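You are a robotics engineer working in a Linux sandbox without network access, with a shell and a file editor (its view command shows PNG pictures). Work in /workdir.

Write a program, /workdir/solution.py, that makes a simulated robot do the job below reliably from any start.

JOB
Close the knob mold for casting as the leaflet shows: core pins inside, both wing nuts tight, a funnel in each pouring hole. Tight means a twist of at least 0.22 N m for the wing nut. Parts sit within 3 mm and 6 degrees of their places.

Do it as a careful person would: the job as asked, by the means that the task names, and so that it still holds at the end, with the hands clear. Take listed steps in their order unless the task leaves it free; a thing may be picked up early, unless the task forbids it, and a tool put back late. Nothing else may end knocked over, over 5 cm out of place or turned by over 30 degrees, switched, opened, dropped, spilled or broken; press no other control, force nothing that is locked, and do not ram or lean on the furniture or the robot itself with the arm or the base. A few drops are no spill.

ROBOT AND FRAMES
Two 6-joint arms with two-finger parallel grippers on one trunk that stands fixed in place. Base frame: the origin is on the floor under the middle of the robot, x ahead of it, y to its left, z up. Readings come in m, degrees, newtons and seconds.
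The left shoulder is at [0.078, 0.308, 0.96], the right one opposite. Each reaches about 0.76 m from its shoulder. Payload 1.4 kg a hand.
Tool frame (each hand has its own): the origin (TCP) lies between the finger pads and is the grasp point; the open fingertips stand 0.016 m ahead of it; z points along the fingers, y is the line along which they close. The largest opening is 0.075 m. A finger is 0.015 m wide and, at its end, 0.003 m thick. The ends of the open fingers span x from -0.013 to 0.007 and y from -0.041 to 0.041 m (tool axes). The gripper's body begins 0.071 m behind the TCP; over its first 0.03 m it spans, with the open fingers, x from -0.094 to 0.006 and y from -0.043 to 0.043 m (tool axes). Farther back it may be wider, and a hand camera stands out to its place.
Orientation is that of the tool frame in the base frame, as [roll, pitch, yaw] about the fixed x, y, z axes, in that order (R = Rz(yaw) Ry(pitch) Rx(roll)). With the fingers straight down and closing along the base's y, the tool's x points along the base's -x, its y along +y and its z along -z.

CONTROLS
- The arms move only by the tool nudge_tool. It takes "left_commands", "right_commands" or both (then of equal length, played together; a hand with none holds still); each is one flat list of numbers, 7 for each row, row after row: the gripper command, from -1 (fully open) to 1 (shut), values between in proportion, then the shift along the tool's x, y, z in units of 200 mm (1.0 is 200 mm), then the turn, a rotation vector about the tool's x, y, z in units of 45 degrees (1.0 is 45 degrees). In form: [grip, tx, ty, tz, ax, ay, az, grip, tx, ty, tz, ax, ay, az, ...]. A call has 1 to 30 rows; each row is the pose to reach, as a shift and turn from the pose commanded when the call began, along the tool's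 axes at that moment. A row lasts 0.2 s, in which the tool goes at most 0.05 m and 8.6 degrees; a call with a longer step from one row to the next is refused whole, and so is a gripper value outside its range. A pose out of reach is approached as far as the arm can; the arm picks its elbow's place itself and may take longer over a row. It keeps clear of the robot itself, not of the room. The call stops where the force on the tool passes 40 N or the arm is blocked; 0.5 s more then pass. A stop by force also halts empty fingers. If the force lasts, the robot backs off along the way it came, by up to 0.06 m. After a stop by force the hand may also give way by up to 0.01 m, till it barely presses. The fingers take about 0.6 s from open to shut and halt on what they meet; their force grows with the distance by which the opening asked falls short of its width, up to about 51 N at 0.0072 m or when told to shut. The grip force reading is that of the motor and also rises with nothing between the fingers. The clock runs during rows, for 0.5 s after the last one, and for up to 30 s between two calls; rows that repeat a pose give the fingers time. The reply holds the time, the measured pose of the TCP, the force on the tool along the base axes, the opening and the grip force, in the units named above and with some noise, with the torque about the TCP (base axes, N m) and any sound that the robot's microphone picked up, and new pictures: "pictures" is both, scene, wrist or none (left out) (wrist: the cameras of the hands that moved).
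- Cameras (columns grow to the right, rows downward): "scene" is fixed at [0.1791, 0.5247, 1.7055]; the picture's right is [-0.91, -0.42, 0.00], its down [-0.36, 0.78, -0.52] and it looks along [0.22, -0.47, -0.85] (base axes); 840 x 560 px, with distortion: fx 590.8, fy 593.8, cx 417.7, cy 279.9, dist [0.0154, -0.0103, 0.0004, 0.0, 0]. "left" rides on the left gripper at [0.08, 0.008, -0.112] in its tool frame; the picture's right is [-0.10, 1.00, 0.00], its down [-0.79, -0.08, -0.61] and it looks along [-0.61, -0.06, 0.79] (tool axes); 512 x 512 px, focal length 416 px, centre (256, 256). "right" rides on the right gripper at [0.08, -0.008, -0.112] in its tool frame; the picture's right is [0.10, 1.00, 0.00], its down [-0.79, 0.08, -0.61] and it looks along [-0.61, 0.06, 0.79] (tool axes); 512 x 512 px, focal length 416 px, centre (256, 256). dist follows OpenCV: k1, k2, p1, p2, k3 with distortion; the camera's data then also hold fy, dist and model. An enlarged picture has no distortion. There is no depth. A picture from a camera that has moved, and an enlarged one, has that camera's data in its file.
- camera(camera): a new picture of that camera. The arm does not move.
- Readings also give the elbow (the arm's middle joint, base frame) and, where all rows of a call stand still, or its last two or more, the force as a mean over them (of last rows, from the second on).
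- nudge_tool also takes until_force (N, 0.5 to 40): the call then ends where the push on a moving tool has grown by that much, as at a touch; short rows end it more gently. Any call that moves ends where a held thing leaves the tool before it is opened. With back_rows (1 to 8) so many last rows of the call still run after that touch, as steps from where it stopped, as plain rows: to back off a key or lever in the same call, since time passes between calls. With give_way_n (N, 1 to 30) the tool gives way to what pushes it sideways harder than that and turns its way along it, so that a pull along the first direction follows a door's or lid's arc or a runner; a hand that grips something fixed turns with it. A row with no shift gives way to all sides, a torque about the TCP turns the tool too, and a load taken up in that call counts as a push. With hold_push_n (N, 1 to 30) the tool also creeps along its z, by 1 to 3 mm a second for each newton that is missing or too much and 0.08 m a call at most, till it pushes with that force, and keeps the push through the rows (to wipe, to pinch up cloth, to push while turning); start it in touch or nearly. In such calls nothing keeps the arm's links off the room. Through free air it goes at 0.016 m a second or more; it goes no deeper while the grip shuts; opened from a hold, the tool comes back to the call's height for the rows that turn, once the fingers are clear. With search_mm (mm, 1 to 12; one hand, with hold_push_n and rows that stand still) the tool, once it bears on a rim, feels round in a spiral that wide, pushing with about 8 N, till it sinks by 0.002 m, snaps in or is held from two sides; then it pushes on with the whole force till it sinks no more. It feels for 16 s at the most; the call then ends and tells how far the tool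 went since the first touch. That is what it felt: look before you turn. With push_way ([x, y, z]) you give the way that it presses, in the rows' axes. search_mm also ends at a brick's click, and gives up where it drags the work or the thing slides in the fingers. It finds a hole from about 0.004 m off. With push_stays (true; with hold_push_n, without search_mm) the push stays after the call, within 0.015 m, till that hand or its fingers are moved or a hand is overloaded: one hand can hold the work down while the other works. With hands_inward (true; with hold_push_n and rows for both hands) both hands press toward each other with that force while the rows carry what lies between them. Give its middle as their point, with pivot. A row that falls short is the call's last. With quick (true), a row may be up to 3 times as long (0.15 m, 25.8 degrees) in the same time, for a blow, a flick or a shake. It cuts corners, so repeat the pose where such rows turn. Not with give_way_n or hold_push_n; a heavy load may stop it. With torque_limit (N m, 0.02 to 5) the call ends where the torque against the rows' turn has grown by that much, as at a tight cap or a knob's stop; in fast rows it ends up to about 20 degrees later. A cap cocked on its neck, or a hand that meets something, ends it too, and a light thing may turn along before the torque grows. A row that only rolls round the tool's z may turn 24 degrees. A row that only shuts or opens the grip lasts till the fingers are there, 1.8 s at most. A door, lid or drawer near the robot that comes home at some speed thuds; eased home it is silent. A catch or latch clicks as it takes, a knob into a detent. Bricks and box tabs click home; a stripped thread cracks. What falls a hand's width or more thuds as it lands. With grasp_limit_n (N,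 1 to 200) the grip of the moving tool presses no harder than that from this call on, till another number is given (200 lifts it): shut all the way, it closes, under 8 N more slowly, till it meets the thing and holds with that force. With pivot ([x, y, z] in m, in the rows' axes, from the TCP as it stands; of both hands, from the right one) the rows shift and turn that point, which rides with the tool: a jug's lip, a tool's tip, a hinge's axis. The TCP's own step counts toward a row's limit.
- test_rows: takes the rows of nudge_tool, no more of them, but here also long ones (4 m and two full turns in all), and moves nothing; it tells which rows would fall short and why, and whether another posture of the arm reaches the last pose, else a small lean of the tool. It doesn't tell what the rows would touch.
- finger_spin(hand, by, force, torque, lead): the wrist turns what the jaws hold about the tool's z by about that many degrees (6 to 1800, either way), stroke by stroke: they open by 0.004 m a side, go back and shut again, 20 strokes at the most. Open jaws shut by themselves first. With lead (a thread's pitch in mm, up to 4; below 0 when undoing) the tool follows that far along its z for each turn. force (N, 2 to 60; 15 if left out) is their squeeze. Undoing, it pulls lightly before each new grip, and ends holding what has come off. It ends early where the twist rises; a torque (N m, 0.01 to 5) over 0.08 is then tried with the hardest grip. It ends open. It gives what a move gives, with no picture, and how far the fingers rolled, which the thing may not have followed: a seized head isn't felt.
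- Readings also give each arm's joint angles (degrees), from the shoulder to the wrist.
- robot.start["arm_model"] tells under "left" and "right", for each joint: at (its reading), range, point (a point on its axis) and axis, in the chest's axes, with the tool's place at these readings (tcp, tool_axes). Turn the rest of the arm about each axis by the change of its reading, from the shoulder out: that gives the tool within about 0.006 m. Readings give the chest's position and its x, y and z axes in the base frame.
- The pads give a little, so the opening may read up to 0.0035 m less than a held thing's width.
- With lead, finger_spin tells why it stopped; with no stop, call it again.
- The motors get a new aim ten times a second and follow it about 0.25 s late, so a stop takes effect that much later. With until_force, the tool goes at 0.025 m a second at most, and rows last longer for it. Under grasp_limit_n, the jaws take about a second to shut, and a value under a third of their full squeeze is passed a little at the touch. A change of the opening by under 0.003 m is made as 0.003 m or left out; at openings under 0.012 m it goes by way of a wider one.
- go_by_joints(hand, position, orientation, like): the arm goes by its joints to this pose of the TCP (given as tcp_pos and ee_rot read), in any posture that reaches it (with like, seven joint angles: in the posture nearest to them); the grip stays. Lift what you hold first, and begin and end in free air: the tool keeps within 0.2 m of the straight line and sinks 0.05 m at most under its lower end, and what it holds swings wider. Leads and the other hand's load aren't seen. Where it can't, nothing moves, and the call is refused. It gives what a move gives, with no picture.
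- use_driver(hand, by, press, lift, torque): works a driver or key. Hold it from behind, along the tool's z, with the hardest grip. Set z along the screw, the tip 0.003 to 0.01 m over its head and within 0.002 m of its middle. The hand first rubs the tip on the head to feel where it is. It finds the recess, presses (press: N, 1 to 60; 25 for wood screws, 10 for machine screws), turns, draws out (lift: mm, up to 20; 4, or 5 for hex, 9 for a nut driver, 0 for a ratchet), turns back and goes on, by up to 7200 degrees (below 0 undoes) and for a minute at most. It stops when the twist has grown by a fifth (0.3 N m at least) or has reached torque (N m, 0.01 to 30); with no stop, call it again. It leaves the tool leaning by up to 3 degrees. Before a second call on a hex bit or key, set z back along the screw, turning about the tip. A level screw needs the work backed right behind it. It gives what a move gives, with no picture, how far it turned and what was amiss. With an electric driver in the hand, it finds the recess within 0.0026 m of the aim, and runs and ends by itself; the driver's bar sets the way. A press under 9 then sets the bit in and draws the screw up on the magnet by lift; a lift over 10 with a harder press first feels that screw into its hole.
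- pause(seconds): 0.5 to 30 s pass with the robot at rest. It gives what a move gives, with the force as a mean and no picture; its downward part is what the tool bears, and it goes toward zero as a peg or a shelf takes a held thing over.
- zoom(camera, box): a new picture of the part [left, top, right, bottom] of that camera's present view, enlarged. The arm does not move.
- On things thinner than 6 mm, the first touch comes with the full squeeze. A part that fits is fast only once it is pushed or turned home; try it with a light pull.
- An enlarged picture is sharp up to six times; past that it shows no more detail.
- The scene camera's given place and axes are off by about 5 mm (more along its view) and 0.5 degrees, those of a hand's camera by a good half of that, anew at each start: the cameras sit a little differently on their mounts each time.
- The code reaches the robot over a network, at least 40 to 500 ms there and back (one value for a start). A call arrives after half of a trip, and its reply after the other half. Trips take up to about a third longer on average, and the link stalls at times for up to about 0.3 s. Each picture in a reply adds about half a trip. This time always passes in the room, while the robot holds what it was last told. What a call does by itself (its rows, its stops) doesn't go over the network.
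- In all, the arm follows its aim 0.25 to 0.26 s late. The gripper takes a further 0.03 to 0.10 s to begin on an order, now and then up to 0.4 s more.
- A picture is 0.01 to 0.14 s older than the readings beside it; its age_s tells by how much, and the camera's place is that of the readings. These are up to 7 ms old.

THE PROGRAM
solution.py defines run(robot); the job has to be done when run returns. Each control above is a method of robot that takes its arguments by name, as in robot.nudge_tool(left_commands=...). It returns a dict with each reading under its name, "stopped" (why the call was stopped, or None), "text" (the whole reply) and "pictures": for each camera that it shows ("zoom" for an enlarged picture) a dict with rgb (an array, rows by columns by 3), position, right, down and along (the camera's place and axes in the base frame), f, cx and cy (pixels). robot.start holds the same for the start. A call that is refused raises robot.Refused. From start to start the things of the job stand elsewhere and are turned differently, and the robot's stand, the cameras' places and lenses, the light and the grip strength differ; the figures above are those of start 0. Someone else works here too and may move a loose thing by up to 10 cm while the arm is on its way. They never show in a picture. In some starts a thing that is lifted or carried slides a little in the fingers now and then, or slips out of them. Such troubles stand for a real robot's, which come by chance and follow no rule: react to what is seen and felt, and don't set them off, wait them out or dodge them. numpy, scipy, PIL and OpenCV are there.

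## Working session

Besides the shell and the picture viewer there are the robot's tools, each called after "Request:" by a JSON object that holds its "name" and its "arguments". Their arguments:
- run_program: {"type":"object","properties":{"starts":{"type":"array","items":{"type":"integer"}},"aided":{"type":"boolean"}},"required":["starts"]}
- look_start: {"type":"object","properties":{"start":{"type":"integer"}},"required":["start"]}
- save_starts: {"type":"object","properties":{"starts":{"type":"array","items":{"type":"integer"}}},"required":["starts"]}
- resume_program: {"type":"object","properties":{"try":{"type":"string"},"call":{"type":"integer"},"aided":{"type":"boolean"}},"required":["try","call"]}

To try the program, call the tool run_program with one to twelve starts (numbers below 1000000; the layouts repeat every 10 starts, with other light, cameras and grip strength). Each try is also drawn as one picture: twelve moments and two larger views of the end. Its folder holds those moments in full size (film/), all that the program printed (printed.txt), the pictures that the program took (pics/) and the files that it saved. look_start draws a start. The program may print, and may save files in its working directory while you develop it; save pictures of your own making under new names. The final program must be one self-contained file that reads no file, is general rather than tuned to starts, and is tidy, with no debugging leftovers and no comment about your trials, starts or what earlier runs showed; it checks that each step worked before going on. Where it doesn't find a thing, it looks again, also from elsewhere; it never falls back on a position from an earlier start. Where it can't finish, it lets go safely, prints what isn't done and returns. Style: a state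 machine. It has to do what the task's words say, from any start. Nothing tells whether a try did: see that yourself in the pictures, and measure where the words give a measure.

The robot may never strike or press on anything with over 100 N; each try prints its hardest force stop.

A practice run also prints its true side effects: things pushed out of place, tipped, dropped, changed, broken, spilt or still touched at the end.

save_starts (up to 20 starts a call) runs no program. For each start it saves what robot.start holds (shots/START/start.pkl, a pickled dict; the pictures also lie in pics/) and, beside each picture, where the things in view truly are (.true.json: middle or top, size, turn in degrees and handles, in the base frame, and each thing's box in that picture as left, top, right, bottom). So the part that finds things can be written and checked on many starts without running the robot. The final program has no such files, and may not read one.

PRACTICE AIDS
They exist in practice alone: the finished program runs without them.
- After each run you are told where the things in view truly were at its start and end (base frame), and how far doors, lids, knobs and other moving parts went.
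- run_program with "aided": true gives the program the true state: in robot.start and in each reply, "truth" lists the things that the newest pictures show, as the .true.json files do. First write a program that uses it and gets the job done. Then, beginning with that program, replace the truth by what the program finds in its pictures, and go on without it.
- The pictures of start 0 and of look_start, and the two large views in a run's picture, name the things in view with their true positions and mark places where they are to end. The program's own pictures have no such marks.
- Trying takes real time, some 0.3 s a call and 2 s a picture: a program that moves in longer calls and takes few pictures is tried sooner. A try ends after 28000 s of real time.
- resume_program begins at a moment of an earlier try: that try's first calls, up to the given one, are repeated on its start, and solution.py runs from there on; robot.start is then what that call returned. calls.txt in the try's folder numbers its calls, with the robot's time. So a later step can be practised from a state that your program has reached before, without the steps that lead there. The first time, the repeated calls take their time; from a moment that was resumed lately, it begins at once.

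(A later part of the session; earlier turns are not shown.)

```bash
cd /workdir && cat src/a_geo.py src/b_shape.py src/c_parts.py src/d_view.py
```

```text
import time
from functools import lru_cache
from itertools import product

import cv2
import numpy as np
from scipy import ndimage
from scipy.spatial import ConvexHull
from scipy.spatial.transform import Rotation

MM = 1e-3
DEG = np.pi / 180
EX, EY, EZ = np.eye(3)


# ---------------------------------------------------------------- frames

def norm(v):
    return float(np.linalg.norm(v))


def unit(v):
    v = np.asarray(v, float)
    return v / np.maximum(np.linalg.norm(v, axis=-1, keepdims=True), 1e-12)


def rot(vector):
    return cv2.Rodrigues(np.asarray(vector, float))[0]


def rotvec(R):
    return Rotation.from_matrix(R).as_rotvec()


def frame(R=None, p=(0, 0, 0)):
    T = np.eye(4)
    if R is not None:
        T[:3, :3] = R
    T[:3, 3] = p
    return T


def shift(x=0.0, y=0.0, z=0.0):
    return frame(None, (x, y, z))


def turn(axis, angle):
    return frame(rot(np.asarray(axis, float) * angle))


def inv(T):
    return frame(T[:3, :3].T, -T[:3, :3].T @ T[:3, 3])


def apply(T, points):
    return np.asarray(points, float) @ T[:3, :3].T + T[:3, 3]


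def moved(T, step):
    """T shifted by step[:3] and turned about its own origin by step[3:], both in the outer axes."""
    return frame(rot(step[3:]) @ T[:3, :3], T[:3, 3] + step[:3])


def gap(A, B):
    """The step that takes B to A."""
    return np.r_[A[:3, 3] - B[:3, 3], rotvec(A[:3, :3] @ B[:3, :3].T)]


def raised(T, dz):
    return shift(z=dz) @ T


def heading(v):
    return float(np.arctan2(v[1], v[0]))


def wrap(angle, period=2 * np.pi):
    return (angle + period / 2) % period - period / 2


def tilt(T):
    return float(np.arccos(np.clip(T[2, 2], -1, 1)))


def aligning(a, b):
    """The smallest rotation that takes direction a to direction b."""
    axis = np.cross(a, b)
    return rot(unit(axis) * np.arctan2(norm(axis), np.dot(a, b)))


def levelled(T):
    return frame(aligning(T[:3, 2], EZ) @ T[:3, :3], T[:3, 3])


# ---------------------------------------------------------------- shapes

class Hull:
    """A convex solid, as its corners and its bounding planes."""

    def __init__(self, corners):
        hull = ConvexHull(corners)
        self.corners = np.asarray(corners, float)[hull.vertices]
        self.planes = np.unique(np.round(hull.equations, 7), axis=0)
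        self.centre = self.corners.mean(0)
        self.radius = float(np.linalg.norm(self.corners - self.centre, axis=1).max())

    def distance(self, points):
        """A lower bound of each point's distance from the solid; below zero inside it."""
        return (points @ self.planes[:, :3].T + self.planes[:, 3]).max(-1)

    def hides(self, eye, points, grow):
        """Whether the solid, grown by a margin, lies between the eye and each point."""
        start = self.planes[:, :3] @ eye + self.planes[:, 3] - grow
        slope = (points - eye) @ self.planes[:, :3].T
        slope = np.where(np.abs(slope) < 1e-12, 1e-12, slope)
        t = -start / slope
        enter = np.where(slope < 0, t, 0).max(1)
        leave = np.where(slope > 0, t, 1).min(1)
        return enter < np.minimum(leave, 1)


class Shape:
    """What a camera can see of a thing (edges, outlines of round bodies) and the solids it is made of.

    All building methods take millimetres."""

    def __init__(self, spacing=2.0):
        self.spacing = spacing
        self.edges = np.zeros((0, 13))    # point, tangent, normals of the two faces, weight
        self.cones = []
        self.hulls = []

    def _add(self, points, tangents, first, second, weight):
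        columns = np.broadcast_arrays(points * MM, unit(tangents), unit(first), unit(second))
        self.edges = np.vstack([self.edges, np.c_[np.hstack(columns), np.full(len(points), weight)]])

    def line(self, a, b, first, second, weight=1.0):
        a, b = np.array(a, float), np.array(b, float)
        count = max(2, int(norm(b - a) / self.spacing))
        along = (np.arange(count)[:, None] + 0.5) / count
        self._add(a + along * (b - a), b - a, first, second, weight)
        return self

    def ring(self, x, y, z, radius, first=(0, 1), second=(0, 1), weight=1.0):
        """A level circle; the normals of its two faces are given as (outward, upward)."""
        count = max(20, int(2 * np.pi * radius / min(self.spacing, 1.5)))
        a = np.arange(count) * 2 * np.pi / count
        out = np.c_[np.cos(a), np.sin(a), 0 * a]
        self._add((x, y, z) + radius * out, np.cross(EZ, out), first[0] * out + first[1] * EZ,
                  second[0] * out + second[1] * EZ, weight)
        return self

    def solid(self, corners):
        self.hulls.append(Hull(np.asarray(corners, float) * MM))
        return self

    def prism(self, outline, low, high, foot=0.5, weight=1.0):
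        """An upright prism over a convex, counter-clockwise outline."""
        outline = np.array(outline, float)
        sides = np.roll(outline, -1, 0) - outline
        normals = np.c_[sides[:, 1], -sides[:, 0], np.zeros(len(sides))]
        for i, (a, side) in enumerate(zip(outline, sides)):
            self.line((*a, high), (*(a + side), high), normals[i], EZ, weight)
            self.line((*a, low), (*a, high), normals[i], normals[i - 1], weight * 0.5)
            if foot:
                self.line((*a, low), (*(a + side), low), normals[i], -EZ, weight * foot)
        return self.solid([(*a, z) for a in outline for z in (low, high)])

    def box(self, length, width, low, high, x=0.0, y=0.0, foot=0.5, weight=1.0):
        signs = np.array([(-1, -1), (1, -1), (1, 1), (-1, 1)])
        return self.prism((x, y) + signs * (length / 2, width / 2), low, high, foot, weight)

    def lathe(self, profile, x=0.0, y=0.0, rings=None, weight=1.0):
        """A round body from its (radius, height) profile, bottom to top; rings weighs each circle."""
        profile = np.array(profile, float)
        steps = np.diff(profile, axis=0)
        normals = np.vstack([(0, -1), np.c_[steps[:, 1], -steps[:, 0]], (0, 1)])
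        a = np.arange(16) * np.pi / 8
        for i, (r, z) in enumerate(profile):
            if rings is None or rings[i]:
                self.ring(x, y, z, r, normals[i], normals[i + 1], weight * (1 if rings is None else rings[i]))
        for (r0, z0), (r1, z1) in zip(profile, profile[1:]):
            if z1 - z0 > 0.1:
                self.solid([(x + r * np.cos(t), y + r * np.sin(t), z) for t in a for r, z in ((r0, z0), (r1, z1))])
            if z1 - z0 > 2:
                count = max(2, int((z1 - z0) / min(self.spacing, 1.5)))
                self.cones.append((np.eye(4), np.array([x, y, r0, z0, r1, z1]) * MM, count, weight))
        return self

    def join(self, other, T):
        """Take in another shape that stands at T."""
        e = other.edges
        turned = [e[:, i:i + 3] @ T[:3, :3].T for i in (3, 6, 9)]
        self.edges = np.vstack([self.edges, np.c_[apply(T, e[:, :3]), np.hstack(turned), e[:, 12]]])
        self.cones += [(T @ F, *rest) for F, *rest in other.cones]
        self.hulls += [Hull(apply(T, hull.corners)) for hull in other.hulls]
        return self

    def squeezed(self, factor):
        """A copy that is narrower along y."""
        other = Shape()
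        other.edges = self.edges * np.r_[1, factor, np.ones(11)]
        other.cones = [(F, size * (1, factor, 1, 1, 1, 1), *rest) for F, size, *rest in self.cones]
        other.hulls = [Hull(hull.corners * (1, factor, 1)) for hull in self.hulls]
        return other

    def corners(self):
        return np.vstack([hull.corners for hull in self.hulls])

    def hides(self, eye, points, grow):
        hidden = np.zeros(len(points), bool)
        rays = unit(points - eye)
        for hull in self.hulls:
            off = np.linalg.norm(np.cross(rays, hull.centre - eye), axis=1)
            near = (off < hull.radius + 2 * abs(grow)) & ~hidden
            if near.any():
                hidden[near] = hull.hides(eye, points[near], grow)
        return hidden

    def contour(self, eye):
        """Points, tangents and weights of all the lines seen from a place in the shape's frame."""
        e = self.edges
        to_eye = unit(eye - e[:, :3])
        first, second = (e[:, 6:9] * to_eye).sum(1), (e[:, 9:12] * to_eye).sum(1)
        seen = np.maximum(first, second) > 0.08
        points, tangents, weights = [e[seen, :3]], [e[seen, 3:6]], [e[seen, 12]]
        for F, (x, y, r0, z0, r1, z1), count, weight in self.cones:
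            local = apply(inv(F), eye) - (x, y, 0)
            reach = r0 + (r1 - r0) * (local[2] - z0) / (z1 - z0)
            if abs(reach) >= norm(local[:2]):
                continue
            along = (np.arange(count)[:, None] + 0.5) / count
            for sign in (1, -1):
                angle = heading(local) + sign * np.arccos(reach / norm(local[:2]))
                out = np.array([np.cos(angle), np.sin(angle), 0])
                a, b = apply(F, [(x, y, z0) + r0 * out, (x, y, z1) + r1 * out])
                points.append(a + along * (b - a))
                tangents.append(np.tile(unit(b - a), (count, 1)))
                weights.append(np.full(count, weight))
        points, tangents, weights = np.vstack(points), np.vstack(tangents), np.concatenate(weights)
        seen = ~self.hides(eye, points + 0.3 * MM * unit(eye - points), -0.15 * MM)
        return points[seen], tangents[seen], weights[seen]


# ---------------------------------------------------------------- the parts (millimetres; origin under the middle)

TABLE_Z, MAT_Z = 0.740, 0.751
BASE_TOP, POCKET_FLOOR, STUD_TOP, STUD_X = 19.2, 15.0, 88.2, 82.0
PINK_TOP, TEAL_TOP, PLATE_TOP, CAVITY_X = 23.6, 27.9, 10.0, 24.0


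def base_shape():
    shape = Shape(3).box(210, 89.8, 3.5, BASE_TOP, foot=0.15)
    rim = [(-56, -29), (56, -29), (56, 29), (-56, 29)]
    for a, b in zip(rim, rim[1:] + rim[:1]):
        shape.line((*a, BASE_TOP), (*b, BASE_TOP), EZ, EZ)
    for x in (-STUD_X, STUD_X):
        shape.lathe([(3.8, BASE_TOP + 6.5), (3.8, STUD_TOP - 1), (2.95, STUD_TOP)], x, rings=(0, 0, 1))
        shape.solid([(x + 7.5 * np.cos(a), 7.5 * np.sin(a), z) for a in np.arange(8) * np.pi / 4
                     for z in (BASE_TOP, BASE_TOP + 6.5)])
    return shape


def pink_shape():
    shape = Shape(2).box(109.9, 55.8, 0, PINK_TOP)
    for x in (-1, 1):
        shape.ring(x * CAVITY_X, 0, PINK_TOP, 12.1)
        for y in (-1, 1):
            shape.lathe([(4.6, PINK_TOP), (2.5, PINK_TOP + 5.3)], 46 * x, 19 * y, weight=0.5)
    return shape


def teal_shape():
    shape = Shape(2).box(109.9, 55.8, 0, TEAL_TOP)
    return shape.ring(-CAVITY_X, 0, TEAL_TOP, 5.75).ring(CAVITY_X, 0, TEAL_TOP, 5.75)


def plate_shape():
    shape = Shape(3).box(200, 50, 0, PLATE_TOP)
    for x in (-1, 1):
        shape.ring(x * CAVITY_X, 0, PLATE_TOP, 5.8).ring(x * STUD_X, 0, PLATE_TOP, 4.9)
    return shape


def pin_shape():
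    profile = [(3.2, 0), (4, 0.8), (4, 10.4), (6, 10.4), (6, 28.4), (4.55, 30)]
    return Shape(0.8).lathe(profile, rings=(0.7, 0, 0, 1, 0.6, 0.6))


def funnel_shape():
    profile = [(4.2, 0), (4.95, 0.8), (4.95, 17), (7.85, 17), (17, 33), (17, 45)]
    return Shape(1.2).lathe(profile, rings=(0.7, 0, 0, 0.7, 0.1, 1)).ring(0, 0, 45, 15.3)


def nut_shape():
    shape = Shape(1).lathe([(8.3, 0), (8.3, 10.5)]).ring(0, 0, 10.5, 4.2).ring(0, 0, 0, 4.2, (0, -1), (0, -1))
    outline = [(6.2, 10.5), (7.8, 2.1), (12, 3.3), (21, 12.2), (22, 19.3), (18.2, 23), (11.3, 21.2)]
    wing = Shape(1).prism(outline, -1.8, 1.8, foot=1)
    for angle in (0, np.pi):
        shape.join(wing, turn(EZ, angle) @ turn(EX, np.pi / 2))
    return shape


def board_shape():
    """The work board with its two racks and the plate's rests; the origin is the middle of its mat."""
    shape = Shape(5).solid([(x, y, z) for x in (-160, 160) for y in (-330, 330) for z in (-11, 0)])
    mat = [(-156, -325), (156, -325), (156, 325), (-156, 325)]
    for a, b in zip(mat, mat[1:] + mat[:1]):
        shape.line((*a, 0), (*b, 0), EZ, EZ)
    shape.spacing = 3
    shape.box(110, 35, 0, 18.5, -65, -270).ring(-30, -270, 18.5, 5.8).ring(-100, -270, 18.5, 5.8)
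    shape.box(110, 28, 0, 10.5, -75, 160).ring(-40, 160, 10.5, 4.8).ring(-110, 160, 10.5, 4.8)
    return shape.box(70, 10, 0, 10, 100, -135, foot=0).box(70, 10, 0, 10, 100, -245, foot=0)


def leaflet_shape():
    """The leaflet on its prop; the origin is the middle of its lower edge, and it leans back along x."""
    shape = Shape(6).solid([(x, y, z) for x, z in ((0, 0), (193, 0), (134, 265)) for y in (-210, 210)])
    sheet = [(0, -210, 0), (0, 210, 0), (134, 210, 265), (134, -210, 265)]
    for a, b in zip(sheet, sheet[1:] + sheet[:1]):
        shape.line(a, b, (-2, 0, 1), (-2, 0, 1))
    return shape


# ---------------------------------------------------------------- the gripper (millimetres, tool frame)

def finger_lines(opening):
    """The fingers' outlines as the hand's own camera sees them."""
    shape = Shape(1.5)
    inner = np.array([(5.5, 0, 14.5), (-5.6, 0, 14), (-18.7, 0.3, 0.5), (-51.1, 2.4, -36.5)])
    outer = np.array([(5.5, 2.9, 14.5), (8.2, 6.2, -15.7), (9.1, 17.3, -43.5)])
    for side in (-1, 1):
        near, far = ((line + (0, opening / MM / 2, 0)) * (1, side, 1) for line in (inner, outer))
        for a, b in zip(near, near[1:]):
            shape.line(a, b, -side * EY, -side * EY)
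        for a, b in zip(far, far[1:]):
            shape.line(a, b, EX, EX)
        shape.line(near[0], far[0], EX, EX, 3)
    return shape


FINGER_CUTS = [(16, -6, 6, 3), (0, -19, 7, 4.6), (-16, -33, 8.2, 6.3), (-44, -58, 9, 17.5), (-66, -94, 9, 25)]


def gripper_solids(opening):
    """The fingers, from their cuts (z, least x, most x, thickness), and the gripper's body."""
    shape = Shape()
    half = opening / MM / 2
    for side in (-1, 1):
        for cuts in zip(FINGER_CUTS, FINGER_CUTS[1:]):
            shape.solid([(x, side * (half + y), z) for z, *ends, thick in cuts for x in ends for y in (0, thick)])
    wide = max(48, half + 25)
    return shape.solid([(x, y, z) for x in (-94, 8) for y in (-wide, wide) for z in (-64, -100)])


@lru_cache(maxsize=64)
def gripper_points(opening):
    """Points on the skin of the fingers, the gripper, its camera and the wrist."""
    half = opening / MM / 2
    points = []
    depths, least, most, thick = np.array(FINGER_CUTS[::-1], float).T
    for z in (15, 10, 4, -3, -10, -18, -26, -34, -42, -50, -58, -66):
        a, b, t = (np.interp(z, depths, column) for column in (least, most, thick))
        points += [(x, side * (half + y), z) for x in np.linspace(a, b, int((b - a) / 8) + 2)
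                   for y in (0, t) for side in (-1, 1)]
    for xs, ys, zs in (((-94, 8), (-50, 50), (-66, -102)), ((-78, -10), (-34, 34), (-102, -215)),
                       ((8, 66), (-12, 12), (-106, -145)), ((66, 98), (-22, 22), (-98, -132))):
        grid = np.stack(np.meshgrid(*(np.linspace(a, b, int(abs(b - a) / 11) + 2) for a, b in (xs, ys, zs))), -1)
        skin = np.ones(grid.shape[:3], bool)
        skin[1:-1, 1:-1, 1:] = False
        points += list(grid[skin])
    return np.array(points) * MM


# ---------------------------------------------------------------- pictures and edge fitting

class View:
    """One picture, the pose of its camera, and the things known to stand in the way."""

    def __init__(self, picture, pose=None):
        self.rgb = np.ascontiguousarray(picture['rgb'][..., :3])
        self.f = np.array([picture['f'], picture.get('fy', picture['f'])], float)
        self.centre = np.array([picture['cx'], picture['cy']], float) - 0.5
        if picture.get('dist') is not None:
            K = np.array([[self.f[0], 0, self.centre[0]], [0, self.f[1], self.centre[1]], [0, 0, 1]])
            self.rgb = cv2.undistort(self.rgb, K, np.array(picture['dist'], float))
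        if pose is None:
            U, _, V = np.linalg.svd(np.array([picture['right'], picture['down'], picture['along']], float).T)
            pose = frame(U @ V, picture['position'])
        self.pose = pose
        self.size = np.array(self.rgb.shape[1::-1])
        self.screens = []
        self._smooth = {}

    def smooth(self, sigma):
        if sigma not in self._smooth:
            self._smooth[sigma] = cv2.GaussianBlur(self.rgb.astype(np.float32), (0, 0), sigma)
        return self._smooth[sigma]

    def local(self, points):
        return (np.asarray(points, float) - self.pose[:3, 3]) @ self.pose[:3, :3]

    def project(self, points):
        c = self.local(points)
        return c[..., :2] / np.maximum(c[..., 2:], 1e-3) * self.f + self.centre

    def ray(self, pixels):
        flat = (np.asarray(pixels, float) - self.centre) / self.f
        return np.concatenate([flat, np.ones_like(flat[..., :1])], -1) @ self.pose[:3, :3].T

    def on_level(self, pixels, z):
        ray = self.ray(pixels)
        return self.pose[:3, 3] + ray * (z - self.pose[2, 3]) / np.minimum(ray[..., 2:], -1e-3)

    def scale(self, point):
        """Pixels to the metre at a point."""
        return self.f[0] / max(self.local(point)[2], 0.02)

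    def shows(self, points, own=None, border=3):
        """Which points lie in the picture with no known thing (but their own) in front of them."""
        pixels = self.project(points)
        seen = ((pixels > border) & (pixels < self.size - 1 - border)).all(1) & (self.local(points)[:, 2] > 0.02)
        for name, shape, T, grow in self.screens:
            if name != own and seen.any():
                back = inv(T)
                seen[seen] = ~shape.hides(apply(back, self.pose[:3, 3]), apply(back, points[seen]), grow)
        return seen

    def visible(self, shape, T, own=None):
        points, tangents, weights = shape.contour(apply(inv(T), self.pose[:3, 3]))
        seen = self.shows(apply(T, points), own)
        return points[seen], tangents[seen], weights[seen]

    def normals(self, points, tangents):
        """The pixels of points on lines, and the lines' normals in the picture."""
        pixels = self.project(points)
        along = unit(self.project(points + 0.1 * MM * tangents) - pixels)
        return pixels, np.stack([-along[..., 1], along[..., 0]], -1)

    def sample(self, pixels, sigma):
        pixels = pixels.astype(np.float32)
        return cv2.remap(self.smooth(sigma), pixels[..., 0], pixels[..., 1], cv2.INTER_LINEAR,
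                         borderMode=cv2.BORDER_REPLICATE)

    def steps(self, pixels, normals, reach):
        """How sharply the colour changes at each pixel's distance along the normals."""
        offsets = np.arange(-reach - 1, reach + 2, dtype=float)
        across = np.c_[normals[:, 1], -normals[:, 0]]
        line = pixels[:, None] + offsets[None, :, None] * normals[:, None]
        colour = sum(self.sample(line + side * across[:, None], 0.8) for side in (-1.5, 0, 1.5)) / 3
        change = (colour[:, 2:] - colour[:, :-2]) / 2
        level = colour[:, 1:-1].mean(-1)
        return np.linalg.norm(change, axis=-1) * np.sqrt(128 / (level + 20))

    def edges_near(self, pixels, normals, reach):
        """For each pixel, the distance along its normal to the likeliest edge, and that edge's strength."""
        span = int(np.ceil(reach)) + 1
        strength = self.steps(pixels, normals, span)
        left, middle, right = strength[:, :-2], strength[:, 1:-1], strength[:, 2:]
        offsets = np.arange(-span + 1, span)
        merit = np.where((middle >= left) & (middle > right), middle / (middle + 2 * EDGE_STEP), 0)
        best = (merit * np.exp(-0.5 * (offsets / (0.8 * reach)) ** 2)).argmax(1)
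        rows = np.arange(len(pixels))
        a, b, c = left[rows, best], middle[rows, best], right[rows, best]
        found = merit[rows, best] > 0
        fine = np.where(found, 0.5 * (a - c) / np.minimum(a - 2 * b + c, -1e-6), 0)
        return offsets[best] + fine, np.where(found, b, 0)


EDGE_STEP = 4.0     # a colour step per pixel that counts as a fair edge


def edge_terms(view, shape, T, reach, own=None):
    """Misses (pixels) of the shape's lines at T, their slopes against a step of T, weights and strengths."""
    points, tangents, weights = view.visible(shape, T, own)
    if len(points) < 4:
        return np.zeros(0), np.zeros((0, 6)), np.zeros(0), np.zeros(0)
    world = apply(T, points)
    pixels, normals = view.normals(world, tangents @ T[:3, :3].T)
    miss, strength = view.edges_near(pixels, normals, reach)
    c = view.local(world)
    scaled = normals * view.f
    slope = np.c_[scaled / c[:, 2:], -(scaled * c[:, :2]).sum(1) / c[:, 2] ** 2] @ view.pose[:3, :3].T
    return miss, np.c_[slope, np.cross(world - T[:3, 3], slope)], weights, strength


def trust(miss, strength, reach):
    return strength ** 2 / (strength ** 2 + EDGE_STEP ** 2) / (1 + (miss / max(0.3 * reach, 0.6)) ** 2) ** 2


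def spread(position, angle, axes=None):
    """A prior on a pose, from standard deviations in mm and degrees along the given axes."""
    sigma = np.r_[np.broadcast_to(position, 3) * MM, np.broadcast_to(angle, 3) * DEG]
    B = np.kron(np.eye(2), np.eye(3) if axes is None else axes)
    return B @ np.diag(sigma ** -2.0) @ B.T


class Fit:
    """A pose fitted to edges: the share of its lines that were found, and how well each way is known."""

    def __init__(self, pose, support, count, information):
        self.pose, self.support, self.count, self.information = pose, support, count, information


def fit_pose(views, shape, start, prior, reach=3 * MM, own=None, expected=None):
    """Move a shape from its start until its lines lie on the pictures' edges."""
    T = start
    expected = start if expected is None else expected
    for stage in (1, 1, 0.7, 0.5, 0.35, 0.25, 0.15, 0, 0):
        rows = []
        for view in views:
            pixels = float(np.clip(stage * reach * view.scale(T[:3, 3]), 2.5, 60))
            miss, slope, weights, strength = edge_terms(view, shape, T, pixels, own)
            rows.append((miss, slope, weights, strength, np.full(len(miss), pixels)))
        miss, slope, weights, strength, pixels = (np.concatenate(column) for column in zip(*rows))
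        if len(miss) < 8:
            return Fit(T, 0.0, len(miss), np.zeros((6, 6)))
        step = np.zeros(6)
        noise = np.maximum(0.3 * pixels, 1.0)
        for _ in range(3):
            left = (miss - slope @ step) / np.maximum(0.3 * pixels, 0.6)
            w = weights * strength ** 2 / (strength ** 2 + EDGE_STEP ** 2) / (1 + left ** 2) ** 2 / noise ** 2
            information = slope.T @ (slope * w[:, None])
            step = np.linalg.solve(information + prior, slope.T @ (w * miss) + prior @ gap(expected, T))
        T = moved(T, step)
    found = (np.abs(miss - slope @ step) < 1.3) & (strength > 0.6 * EDGE_STEP)
    return Fit(T, float(weights[found].sum() / weights.sum()), len(miss), information)


def edge_maps(view, cell):
    """Edge strength (0 to 1) for eight directions, at one value per cell of pixels."""
    small = cv2.resize(view.smooth(0.8), None, fx=1 / cell, fy=1 / cell, interpolation=cv2.INTER_AREA)
    gain = np.sqrt(128 / (small.mean(-1) + 20)) / 8
    gx, gy = cv2.Sobel(small, -1, 1, 0), cv2.Sobel(small, -1, 0, 1)
    maps = []
    for angle in np.arange(8) * np.pi / 8:
        across, along = (np.linalg.norm(gx * np.cos(a) + gy * np.sin(a), axis=-1) * gain
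                         for a in (angle, angle + np.pi / 2))
        strength = np.maximum(across - along, 0)
        maps.append(cv2.GaussianBlur(strength / (strength + 2 * EDGE_STEP), (0, 0), 0.6))
    return np.array(maps, np.float32)


def search_pose(view, shape, poses, radius, own=None, level=True, keep=1, cell=None):
    """The best of some poses, each slid about by up to a radius (on a level, or across the view)."""
    scale = view.scale(poses[0][:3, 3])
    cell = cell or int(np.clip(round(radius * scale / 18), 2, 6))
    span = int(np.clip(radius * scale / cell, 1, 40))
    maps = np.pad(edge_maps(view, cell), ((0, 0), (span, span), (span, span)), constant_values=0.1)
    windows = np.lib.stride_tricks.sliding_window_view(maps, (2 * span + 1,) * 2, axis=(1, 2))
    dv, du = np.mgrid[-span:span + 1, -span:span + 1]
    favour = 1 - 0.1 * (du ** 2 + dv ** 2) / span ** 2
    results = []
    for T in poses:
        points, tangents, weights = view.visible(shape, T, own)
        if len(points) < 12:
            continue
        every = len(points) // 250 + 1
        world, weights = apply(T, points[::every]), weights[::every]
        pixels, normals = view.normals(world, tangents[::every] @ T[:3, :3].T)
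        u, v = np.minimum((pixels + 0.5) // cell, np.array(windows.shape[2:0:-1]) - 1).astype(int).T
        way = np.round(np.arctan2(normals[:, 1], normals[:, 0]) * 8 / np.pi).astype(int) % 8
        score = np.tensordot(weights, windows[way, v, u], 1) / (weights.sum() + 5) * favour
        best = np.unravel_index(score.argmax(), score.shape)
        middle = world.mean(0)
        pixel = view.project(middle) + cell * np.array([du[best], dv[best]])
        if level:
            there = view.on_level(pixel, middle[2])
        else:
            there = view.pose[:3, 3] + unit(view.ray(pixel)) * norm(middle - view.pose[:3, 3])
        results.append((float(score[best]), shift(*(there - middle)) @ T))
    return sorted(results, key=lambda result: -result[0])[:keep]
```

```bash
cd /workdir && cat src/e_kinds.py src/f_kin.py src/g_arm.py src/h_room.py
```

```text
# ---------------------------------------------------------------- how each kind of part is held and how it rests

class Grasp:
    """The tool's pose in a part's frame, the part's width there, and how far to open for it."""

    def __init__(self, pose, width, opening, cost=0.0, final=True):
        self.pose, self.width, self.opening, self.cost, self.final = pose, width, opening, cost, final


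class Kind:
    """A kind of part: its shape, the turns that leave it unchanged, its grasps and its ways of resting."""

    def __init__(self, name, shape, twins):
        self.name, self.shape = name, shape
        self.twins = np.array([turn(EZ, 2 * np.pi * i / twins) for i in range(twins)])
        self.round = twins > 2
        self.corners = shape.corners()
        self.middle = (self.corners.min(0) + self.corners.max(0)) / 2
        self.grasps, self.rests = [], []

    def _offer(self, grasp):
        points = apply(grasp.pose, gripper_points(grasp.opening))
        if min(hull.distance(points).min() for hull in self.shape.hulls) > 2 * MM:
            self.grasps.append(grasp)

    def pinched(self, closing, height, width, depths, pitches, final=70):
        """Add grasps that close along an axis at a height, with the fingertips so deep past that point.

        Those pitched by more than final degrees only serve to move the part elsewhere."""
        down = frame(np.column_stack([np.cross(closing, -EZ), closing, -EZ]), (0, 0, height * MM))
        for depth, pitch, (spare, cost) in product(depths, pitches, ((14, 0), (7, 3))):
            pose = down @ turn(EY, -pitch * DEG) @ shift(z=(depth - 14.5) * MM)
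            self._offer(Grasp(pose, width * MM, (width + spare) * MM, cost + 0.25 * (max(depths) - depth),
                              abs(pitch) <= final))
        return self

    def clasped(self, width, floors, offset):
        """Add grasps across a block, with the lowest fingertip at a floor; rolled ones reach farther."""
        tips = np.array([(x, y, 15) for x in (-6, 6) for y in (-40, 40)]) * MM
        for (rank, floor), pitch, roll, x in product(enumerate(floors), range(-30, 56, 10), (0, -7, 7, -14, 14, -21, 21),
                                                     (0, -offset, offset)):
            pose = turn(EY, np.pi - pitch * DEG) @ turn(EX, roll * DEG) @ shift(z=-7 * MM)
            pose = shift(x * MM, 0, (floor - min(0.35 * abs(roll), 4.5)) * MM - apply(pose, tips)[:, 2].min()) @ pose
            self._offer(Grasp(pose, width * MM, 0.075, 1.5 * rank + abs(roll) / 5 + 1.5 * (x != 0)))
        return self

    def grounded(self, angle):
        """The pose of the part, turned about its x axis, with its lowest point on the origin's level."""
        T = turn(EX, angle * DEG)
        middle = apply(T, self.middle)
        return shift(-middle[0], -middle[1], -apply(T, self.corners)[:, 2].min()) @ T

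    def rests_at(self, angle, put=None):
        """Add a way of resting, and the slants at which the part may be let go to end that way."""
        self.rests.append((self.grounded(angle), [self.grounded(a) for a in put or (angle,)]))
        return self


PINK = Kind('pink mold half', pink_shape(), 2).clasped(56, [7], 25).rests_at(0)
TEAL = Kind('teal mold half', teal_shape(), 2).clasped(56, [6], 25).rests_at(0)
PLATE = Kind('clamp plate', plate_shape(), 2).clasped(50, [-4, 1], 40).rests_at(0)
PIN = Kind('core pin', pin_shape(), 24).pinched(EY, 22, 12, [7, 1], range(-120, 121, 5)).rests_at(90)
FUNNEL = Kind('funnel', funnel_shape(), 24).pinched(EY, 39, 34, [10], range(-120, 121, 5)).rests_at(70)
NUT = Kind('wing nut', nut_shape(), 2).pinched(EY, 6, 16.6, [4], range(-30, 41, 5))
NUT.pinched(EX, 17.5, 44, [5, 2], range(-130, 131, 10), final=-1).rests_at(90).rests_at(0, (0, 20, -20))
BASE = Kind('clamp base', base_shape(), 2)
BOARD = Kind('board', board_shape(), 1)
LEAFLET = Kind('leaflet', leaflet_shape(), 1)


# ---------------------------------------------------------------- arm kinematics

class Chain:
    """The six joints of one arm, in radians and in the base frame."""

    USED = [0, 1, 3, 4, 5, 6]

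    def __init__(self, start, hand):
        model = start['arm_model'][hand]
        chest = frame(np.array(start['chest axes'], float).T, start['chest position'])
        self.at = np.array(model['at'])[self.USED] * DEG
        self.range = np.array(model['range'])[self.USED] * DEG
        self.points = apply(chest, np.array(model['point'])[self.USED])
        self.axes = unit(np.array(model['axis'])[self.USED] @ chest[:3, :3].T)
        U, _, V = np.linalg.svd(np.array(model['tool_axes'], float).T)
        self.tool = chest @ frame(U @ V, model['tcp'])
        foot, shoulder, elbow, wrist = self.points[:4]
        self.foot = np.array([foot[0], foot[1], shoulder[2]])
        self.lead = norm((shoulder - foot)[:2])
        self.upper, self.fore = norm(elbow - shoulder), norm(wrist - elbow)
        cross = self.points[4] + self.axes[4] * np.dot(self.points[5] - self.points[4], self.axes[4])
        self.neck = norm(cross - wrist)
        self.cross = apply(inv(self.tool), cross)
        self.signs = np.array([np.sign(self.axes[0][2]), 1, 1, 1, 0, -np.sign(self.axes[5] @ self.tool[:3, 2])])
        self.signs[4] = np.sign(self.axes[4] @ np.cross(self.tool[:3, 2], self.axes[3]))
        self.zero = np.zeros(6)
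        self.zero = wrap(self.at - self.solve(self.tool))

    def links(self, q):
        """The tool's pose, and a point on and the direction of each joint's axis."""
        T = np.eye(4)
        points, axes = np.zeros((6, 3)), np.zeros((6, 3))
        for i in range(6):
            points[i], axes[i] = apply(T, self.points[i]), T[:3, :3] @ self.axes[i]
            R = rot(self.axes[i] * (q[i] - self.at[i]))
            T = T @ frame(R, self.points[i] - R @ self.points[i])
        return T @ self.tool, points, axes

    def pose(self, q):
        return self.links(q)[0]

    def solve(self, T):
        """Joint angles (elbow up) for tool poses; toward a pose out of reach the arm is all but straight."""
        x, z = T[..., :3, 0], T[..., :3, 2]
        cross = T[..., :3, :3] @ self.cross + T[..., :3, 3] - self.foot
        bearing = np.arctan2(cross[..., 1], cross[..., 0])
        out = np.stack([np.cos(bearing), np.sin(bearing), 0 * bearing], -1)
        side = np.cross(EZ, out)
        lean = np.arcsin(np.clip((z * side).sum(-1), -1, 1))
        dip = np.arctan2((z * out).sum(-1), z[..., 2]) % (2 * np.pi)
        r = (cross * out).sum(-1) - self.neck * np.sin(dip) - self.lead
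        h = cross[..., 2] - self.neck * np.cos(dip)
        fold = (r * r + h * h - self.upper ** 2 - self.fore ** 2) / (2 * self.upper * self.fore)
        bend = np.arccos(np.clip(fold, -1, np.cos(8 * DEG)))
        lift = np.arctan2(r, h) - np.arctan2(self.fore * np.sin(bend), self.upper + self.fore * np.cos(bend))
        back = unit(np.cross(side, z))
        roll = np.arctan2((np.cross(x, back) * z).sum(-1), (x * back).sum(-1))
        return np.stack([bearing, lift, bend, dip - lift - bend, lean, roll], -1) * self.signs + self.zero

    def room(self, q):
        """How far (radians) the tightest joint is from its limit; a straight elbow counts as a limit."""
        room = np.minimum(q - self.range[:, 0], self.range[:, 1] - q).min(-1)
        return np.minimum(room, 0.5 * (q[..., 2] - self.zero[2] - 14 * DEG))

    def jacobian(self, q):
        T, points, axes = self.links(q)
        return np.vstack([np.cross(axes, T[:3, 3] - points).T, axes.T])


# ---------------------------------------------------------------- one arm

class Arm:
    """An arm and its camera. Poses are true ones; joint angles are as the motors read them."""

    MOUNTS = {'left': ((-28.45, -31.38, 91.8), (80.3, 7.9, -111.6)),
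              'right': ((-30.56, -27.78, 81.12), (80.3, -7.9, -111.0))}
    SWING = np.array([1.3, 2.0, 1.8, 1.8, 1.8, 1.8]) * DEG       # enough to take up a joint's friction and play
    DOUBT = np.r_[np.full(6, 2 * DEG), np.full(3, 12 * MM), np.full(3, 0.7 * DEG)]

    def __init__(self, robot, hand):
        self.robot, self.hand = robot, hand
        self.chain = Chain(robot.start, hand)
        self.reply = robot.start
        self.errors = np.zeros(12)      # joint offsets, shift of the foot, turn of the tool
        self.mount = frame(rot(np.array(self.MOUNTS[hand][0]) * DEG), np.array(self.MOUNTS[hand][1]) * MM)
        self.aim = self.read()          # the joints as last commanded
        self.friction = np.array([0.25, 0.7, 0.55, 0.42, 0.42, 0.42]) * DEG     # how far a motor trails its aim
        self.droop, self.droop_gain = np.zeros(6), np.full(6, 0.5)              # and how far it is off besides
        self.grip = -1.0
        self.load = None                # the thing in the fingers, and its pose in the tool's frame

    # -- readings

    def value(self, name):
        return np.array(self.reply[f'{self.hand}_{name}'], float)

    def read(self):
        R = Rotation.from_euler('xyz', self.value('ee_rot'), degrees=True).as_matrix()
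        return self.chain.solve(frame(R, self.value('tcp_pos')))

    def opening(self):
        return float(self.value('opening'))

    def pose(self, q=None, errors=None):
        q, e = self.read() if q is None else q, self.errors if errors is None else errors
        return shift(*e[6:9]) @ self.chain.pose(q + e[:6]) @ frame(rot(e[9:]))

    def joints(self, T):
        e = self.errors
        return self.chain.solve(shift(*-e[6:9]) @ T @ frame(rot(-e[9:]))) - e[:6]

    def room(self, T):
        q = self.joints(T)
        return np.minimum(self.chain.room(q), self.chain.room(q + self.errors[:6]))

    def calibrate(self, sightings, landmark):
        """Fit the arm's errors to sightings (joints, pose in the camera's frame) of a known landmark."""
        def misses(errors):
            return np.array([gap(self.pose(q, errors) @ self.mount @ seen, landmark) for q, seen in sightings]) \
                / np.repeat([1.5 * MM, 0.35 * DEG], 3)

        for round_ in range(6):
            miss = misses(self.errors)
            slope = np.stack([(misses(self.errors + 1e-5 * e) - miss) / 1e-5 for e in np.eye(12)], -1)
            weight = 1 / (1 + (miss ** 2).mean(1) / (4 if round_ > 1 else 1e4))
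            A, b = (slope * np.sqrt(weight)[:, None, None]).reshape(-1, 12), (miss * np.sqrt(weight)[:, None]).ravel()
            prior = self.DOUBT ** -2.0
            self.errors = self.errors - np.linalg.solve(A.T @ A + np.diag(prior), A.T @ b + prior * self.errors)
        return np.sqrt((misses(self.errors) ** 2).mean(1))

    # -- pictures

    def picture(self, points=None, least=96):
        """A picture from the hand, enlarged to the given points; the hand itself is noted as being in the way."""
        T = self.pose()
        camera = T @ self.mount
        box = None
        if points is not None:
            whole = View(self.robot.start['pictures'][self.hand], camera)
            pixels = np.clip(whole.project(points), 0, 511)
            side = float(np.clip(np.ptp(pixels, axis=0).max(), least, 512))
            corner = np.clip((pixels.min(0) + pixels.max(0) - side) / 2, 0, 512 - side)
            box = [int(v) for v in (*corner, *(corner + side))] if side < 440 else None
        if box:
            view = View(self.robot.zoom(camera=self.hand, box=box)['pictures']['zoom'], camera)
        else:
            view = View(self.robot.camera(camera=self.hand)['pictures'][self.hand], camera)
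        view.screens.append((self, gripper_solids(self.opening()), T, 1.0 * MM))
        return view

    # -- motion

    def follow(self, motor, aim):
        """Where the motors come to stand for an aim."""
        return np.clip(motor, aim - self.droop - self.friction, aim - self.droop + self.friction)

    def send(self, steps, **options):
        """One call, with a row for each step (a pose in the frame of the tool as last commanded)."""
        rows = [(self.grip, *(step[:3, 3] / 0.2), *(rotvec(step[:3, :3]) / (45 * DEG))) for step in steps]
        self.reply = self.robot.nudge_tool(**{f'{self.hand}_commands': np.ravel(rows).tolist()}, **options)
        return self.reply['stopped']

    def play(self, aims, free=True, **options):
        """Run through aims for the joints, one to a row. Returns why the run was stopped, if it was."""
        rows, last = [], self.aim
        pace = 3 if options.get('quick') else 1
        for q in aims:
            way = gap(self.chain.pose(q), self.chain.pose(last)) / pace
            count = int(max(1, np.ceil(norm(way[:3]) / 0.045), np.ceil(norm(way[3:]) / (8 * DEG))))
            rows += [last + (q - last) * (i + 1) / count for i in range(count)]
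            last = q
        motor, side = self.read(), np.zeros(6)
        for first in range(0, len(rows), 30):
            back = inv(self.chain.pose(self.aim))
            stopped = self.send([back @ self.chain.pose(q) for q in rows[first:first + 30]], **options)
            if stopped or 'out of reach' in self.reply['text']:
                self.lost_track()
                return stopped or 'out of reach'
            for self.aim in rows[first:first + 30]:
                before, motor = motor, self.follow(motor, self.aim)
                side = np.where(motor != before, np.sign(motor - before), side)
        if free:
            miss = np.abs(side) * (motor - self.read())
            self.droop += self.droop_gain * miss
            self.friction = np.clip(self.friction + 0.12 * side * miss * (self.droop_gain < 0.3), 0.1 * DEG, 1.5 * DEG)
            self.droop_gain = np.where(side != 0, np.maximum(0.55 * self.droop_gain, 0.2), self.droop_gain)
        return None

    def lost_track(self):
        self.aim = self.read()
        self.droop_gain = np.full(6, 0.9)

    def resume(self):
        """Tell the arm to stand where it is, after a control that chose its own aims."""
        self.reply = self.robot.go_by_joints(hand=self.hand, position=self.value('tcp_pos').tolist(),
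                                             orientation=self.value('ee_rot').tolist(),
                                             like=self.value('joint angles').tolist())
        self.lost_track()

    def lead(self, path):
        """The aims that take the joints along a path, in spite of their friction."""
        motor, aim, aims = self.read(), self.aim, []
        for q in path:
            aim = np.where(np.abs(q - motor) > 0.04 * DEG, q + self.droop + np.sign(q - motor) * self.friction, aim)
            motor = self.follow(motor, aim)
            aims.append(aim)
        return aims

    def sides(self, T):
        """The way that each joint turns on the way down to a pose; idle ones turn so as to undo each other."""
        q = self.joints(T)
        down, jacobian = q - self.joints(raised(T, 0.02)), self.chain.jacobian(q)
        sides = np.where(down < 0, -1.0, 1.0)
        sides[[0, 4, 5]] = 1, -np.sign(jacobian[:3, 0] @ jacobian[:3, 4]), 1
        return sides

    def stroke(self, T, sides, height=20 * MM, **options):
        """Swing up and come down to a pose, with each joint coming from its side: this repeats closely."""
        q, over = self.joints(T), self.joints(raised(T, height))
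        path = [over - sides * self.SWING] * 2 + [over - sides * self.SWING / 2, over, (over + q) / 2, q]
        rise = self.lead([over]) if self.pose()[2, 3] < T[2, 3] + height / 2 else []
        return self.play(rise + [p + self.droop + sides * self.friction for p in path], **options)

    def way(self, direction):
        """The direction in the rows' axes that takes the tool along a true direction."""
        T = self.pose()
        there = self.chain.pose(self.joints(shift(*(5 * MM * np.asarray(direction))) @ T))
        return unit(apply(inv(self.chain.pose(self.joints(T))), there[:3, 3])).tolist()

    def line(self, a, b, step=25 * MM):
        """Joint angles along the straight line between two poses, without the first."""
        way = gap(b, a)
        count = int(max(1, np.ceil(norm(way[:3]) / step), np.ceil(norm(way[3:]) / (5 * DEG))))
        return list(self.joints(np.array([moved(a, way * (i + 1) / count) for i in range(count)])))

    def glide(self, T, step=25 * MM, **options):
        return self.play(self.lead(self.line(self.pose(), T, step)), **options)

    def reach(self, T, within=1.0 * MM, tries=3):
        """Glide to a pose in free air, and again while it is missed."""
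        for _ in range(tries):
            if self.glide(T, 12 * MM):
                return False
            if norm(gap(self.pose(), T)[:3]) < within:
                return True
        return False

    def set_opening(self, opening, **options):
        self.grip = float(np.clip(1 - 2 * opening / 0.075, -1, 1))
        return self.play([self.aim], free=False, **options)


# ---------------------------------------------------------------- what stands on the table

class Thing:
    def __init__(self, kind, pose):
        self.kind, self.pose, self.shape = kind, pose, kind.shape
        self.seat = None        # its pose on the base, once it is put in

    def middle(self):
        return apply(self.pose, self.kind.middle)

    def corners(self, margin=0.0):
        """The corners of a box around the thing."""
        low, high = self.kind.corners.min(0) - margin, self.kind.corners.max(0) + margin
        return apply(self.pose, list(product(*zip(low, high))))


class Relief:
    """How high things stand over each spot of the table."""

    CELL, ORIGIN, SIZE = 2 * MM, np.array([-0.1, -0.9]), (560, 920)

    def __init__(self, things, board):
        self.board = board
        self.height = np.full(self.SIZE, TABLE_Z, np.float32)
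        self.spots = np.stack(np.mgrid[:self.SIZE[0], :self.SIZE[1]], -1) * self.CELL + self.ORIGIN
        across = np.abs((self.spots - board[:2, 3]) @ board[:2, 1])
        self.height[across > 0.365] = TABLE_Z + 0.1         # whatever stands beside the board
        self.height[self.spots[..., 0] < 0.15] = 0.9        # the robot's own stand
        for thing in things:
            for hull in thing.kind.shape.hulls:
                self._raise(hull, thing.pose)
        self.grown = [cv2.dilate(self.height, cv2.getStructuringElement(cv2.MORPH_ELLIPSE, (size, size)))
                      for size in (3, 7, 15)]

    def floor(self, height):
        """Take every spot to be filled up to a height."""
        self.grown = [np.maximum(grown, np.float32(height)) for grown in self.grown]

    def _cells(self, points):
        return tuple(np.clip((points[..., k] - float(self.ORIGIN[k])) / self.CELL + 0.5, 0, self.SIZE[k] - 1)
                     .astype(np.int32) for k in range(2))

    def _raise(self, hull, T):
        i, j = self._cells(apply(T, hull.corners))
        window = np.s_[i.min():i.max() + 1, j.min():j.max() + 1]
        normals = hull.planes[:, :3] @ T[:3, :3].T
        up = np.where(np.abs(normals[:, 2]) < 1e-6, 1e-6, normals[:, 2])
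        bound = (normals @ T[:3, 3] - hull.planes[:, 3] + 0.3 * MM - self.spots[window] @ normals[:, :2].T) / up
        top, bottom = bound[..., up > 0].min(-1), bound[..., up < 0].max(-1)
        self.height[window] = np.where(top >= bottom, np.maximum(self.height[window], top), self.height[window])

    def at(self, points, level=0):
        return self.grown[level][self._cells(np.asarray(points))]

    def gaps(self, poses, points, margins=0.0):
        """For each pose, the least height of its points over the relief, grown by 2, 6 and 14 mm."""
        gaps = np.zeros((len(poses), 3))
        points = np.c_[points, np.ones(len(points))].astype(np.float32)
        for first in range(0, len(poses), 200):
            world = points @ np.asarray(poses[first:first + 200], np.float32)[:, :3].transpose(0, 2, 1)
            i, j = self._cells(world)
            cells, bottom = i * self.SIZE[1] + j, world[..., 2] - np.float32(margins)
            for level, grown in enumerate(self.grown):
                gaps[first:first + 200, level] = (bottom - grown.take(cells)).min(1)
        return gaps

    def crowding(self, poses, opening):
        """A cost for each pose of the hand, infinite where it would touch something."""
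        points = gripper_points(opening)
        far = np.linalg.norm(points - (0, 0, 0.015), axis=1) - opening / 2
        margins = 0.04 * np.maximum(far, 0)
        gaps = np.zeros((len(poses), 3))
        for some in (np.s_[::23], np.s_[::1]):
            free = gaps[:, 0] >= 0
            gaps[free] = self.gaps(poses[free], points[some], margins[some])
        return np.where(gaps[:, 0] < 0, np.inf, 3.0 * (gaps[:, 1] < 0) + 0.7 * (gaps[:, 2] < 0))
```

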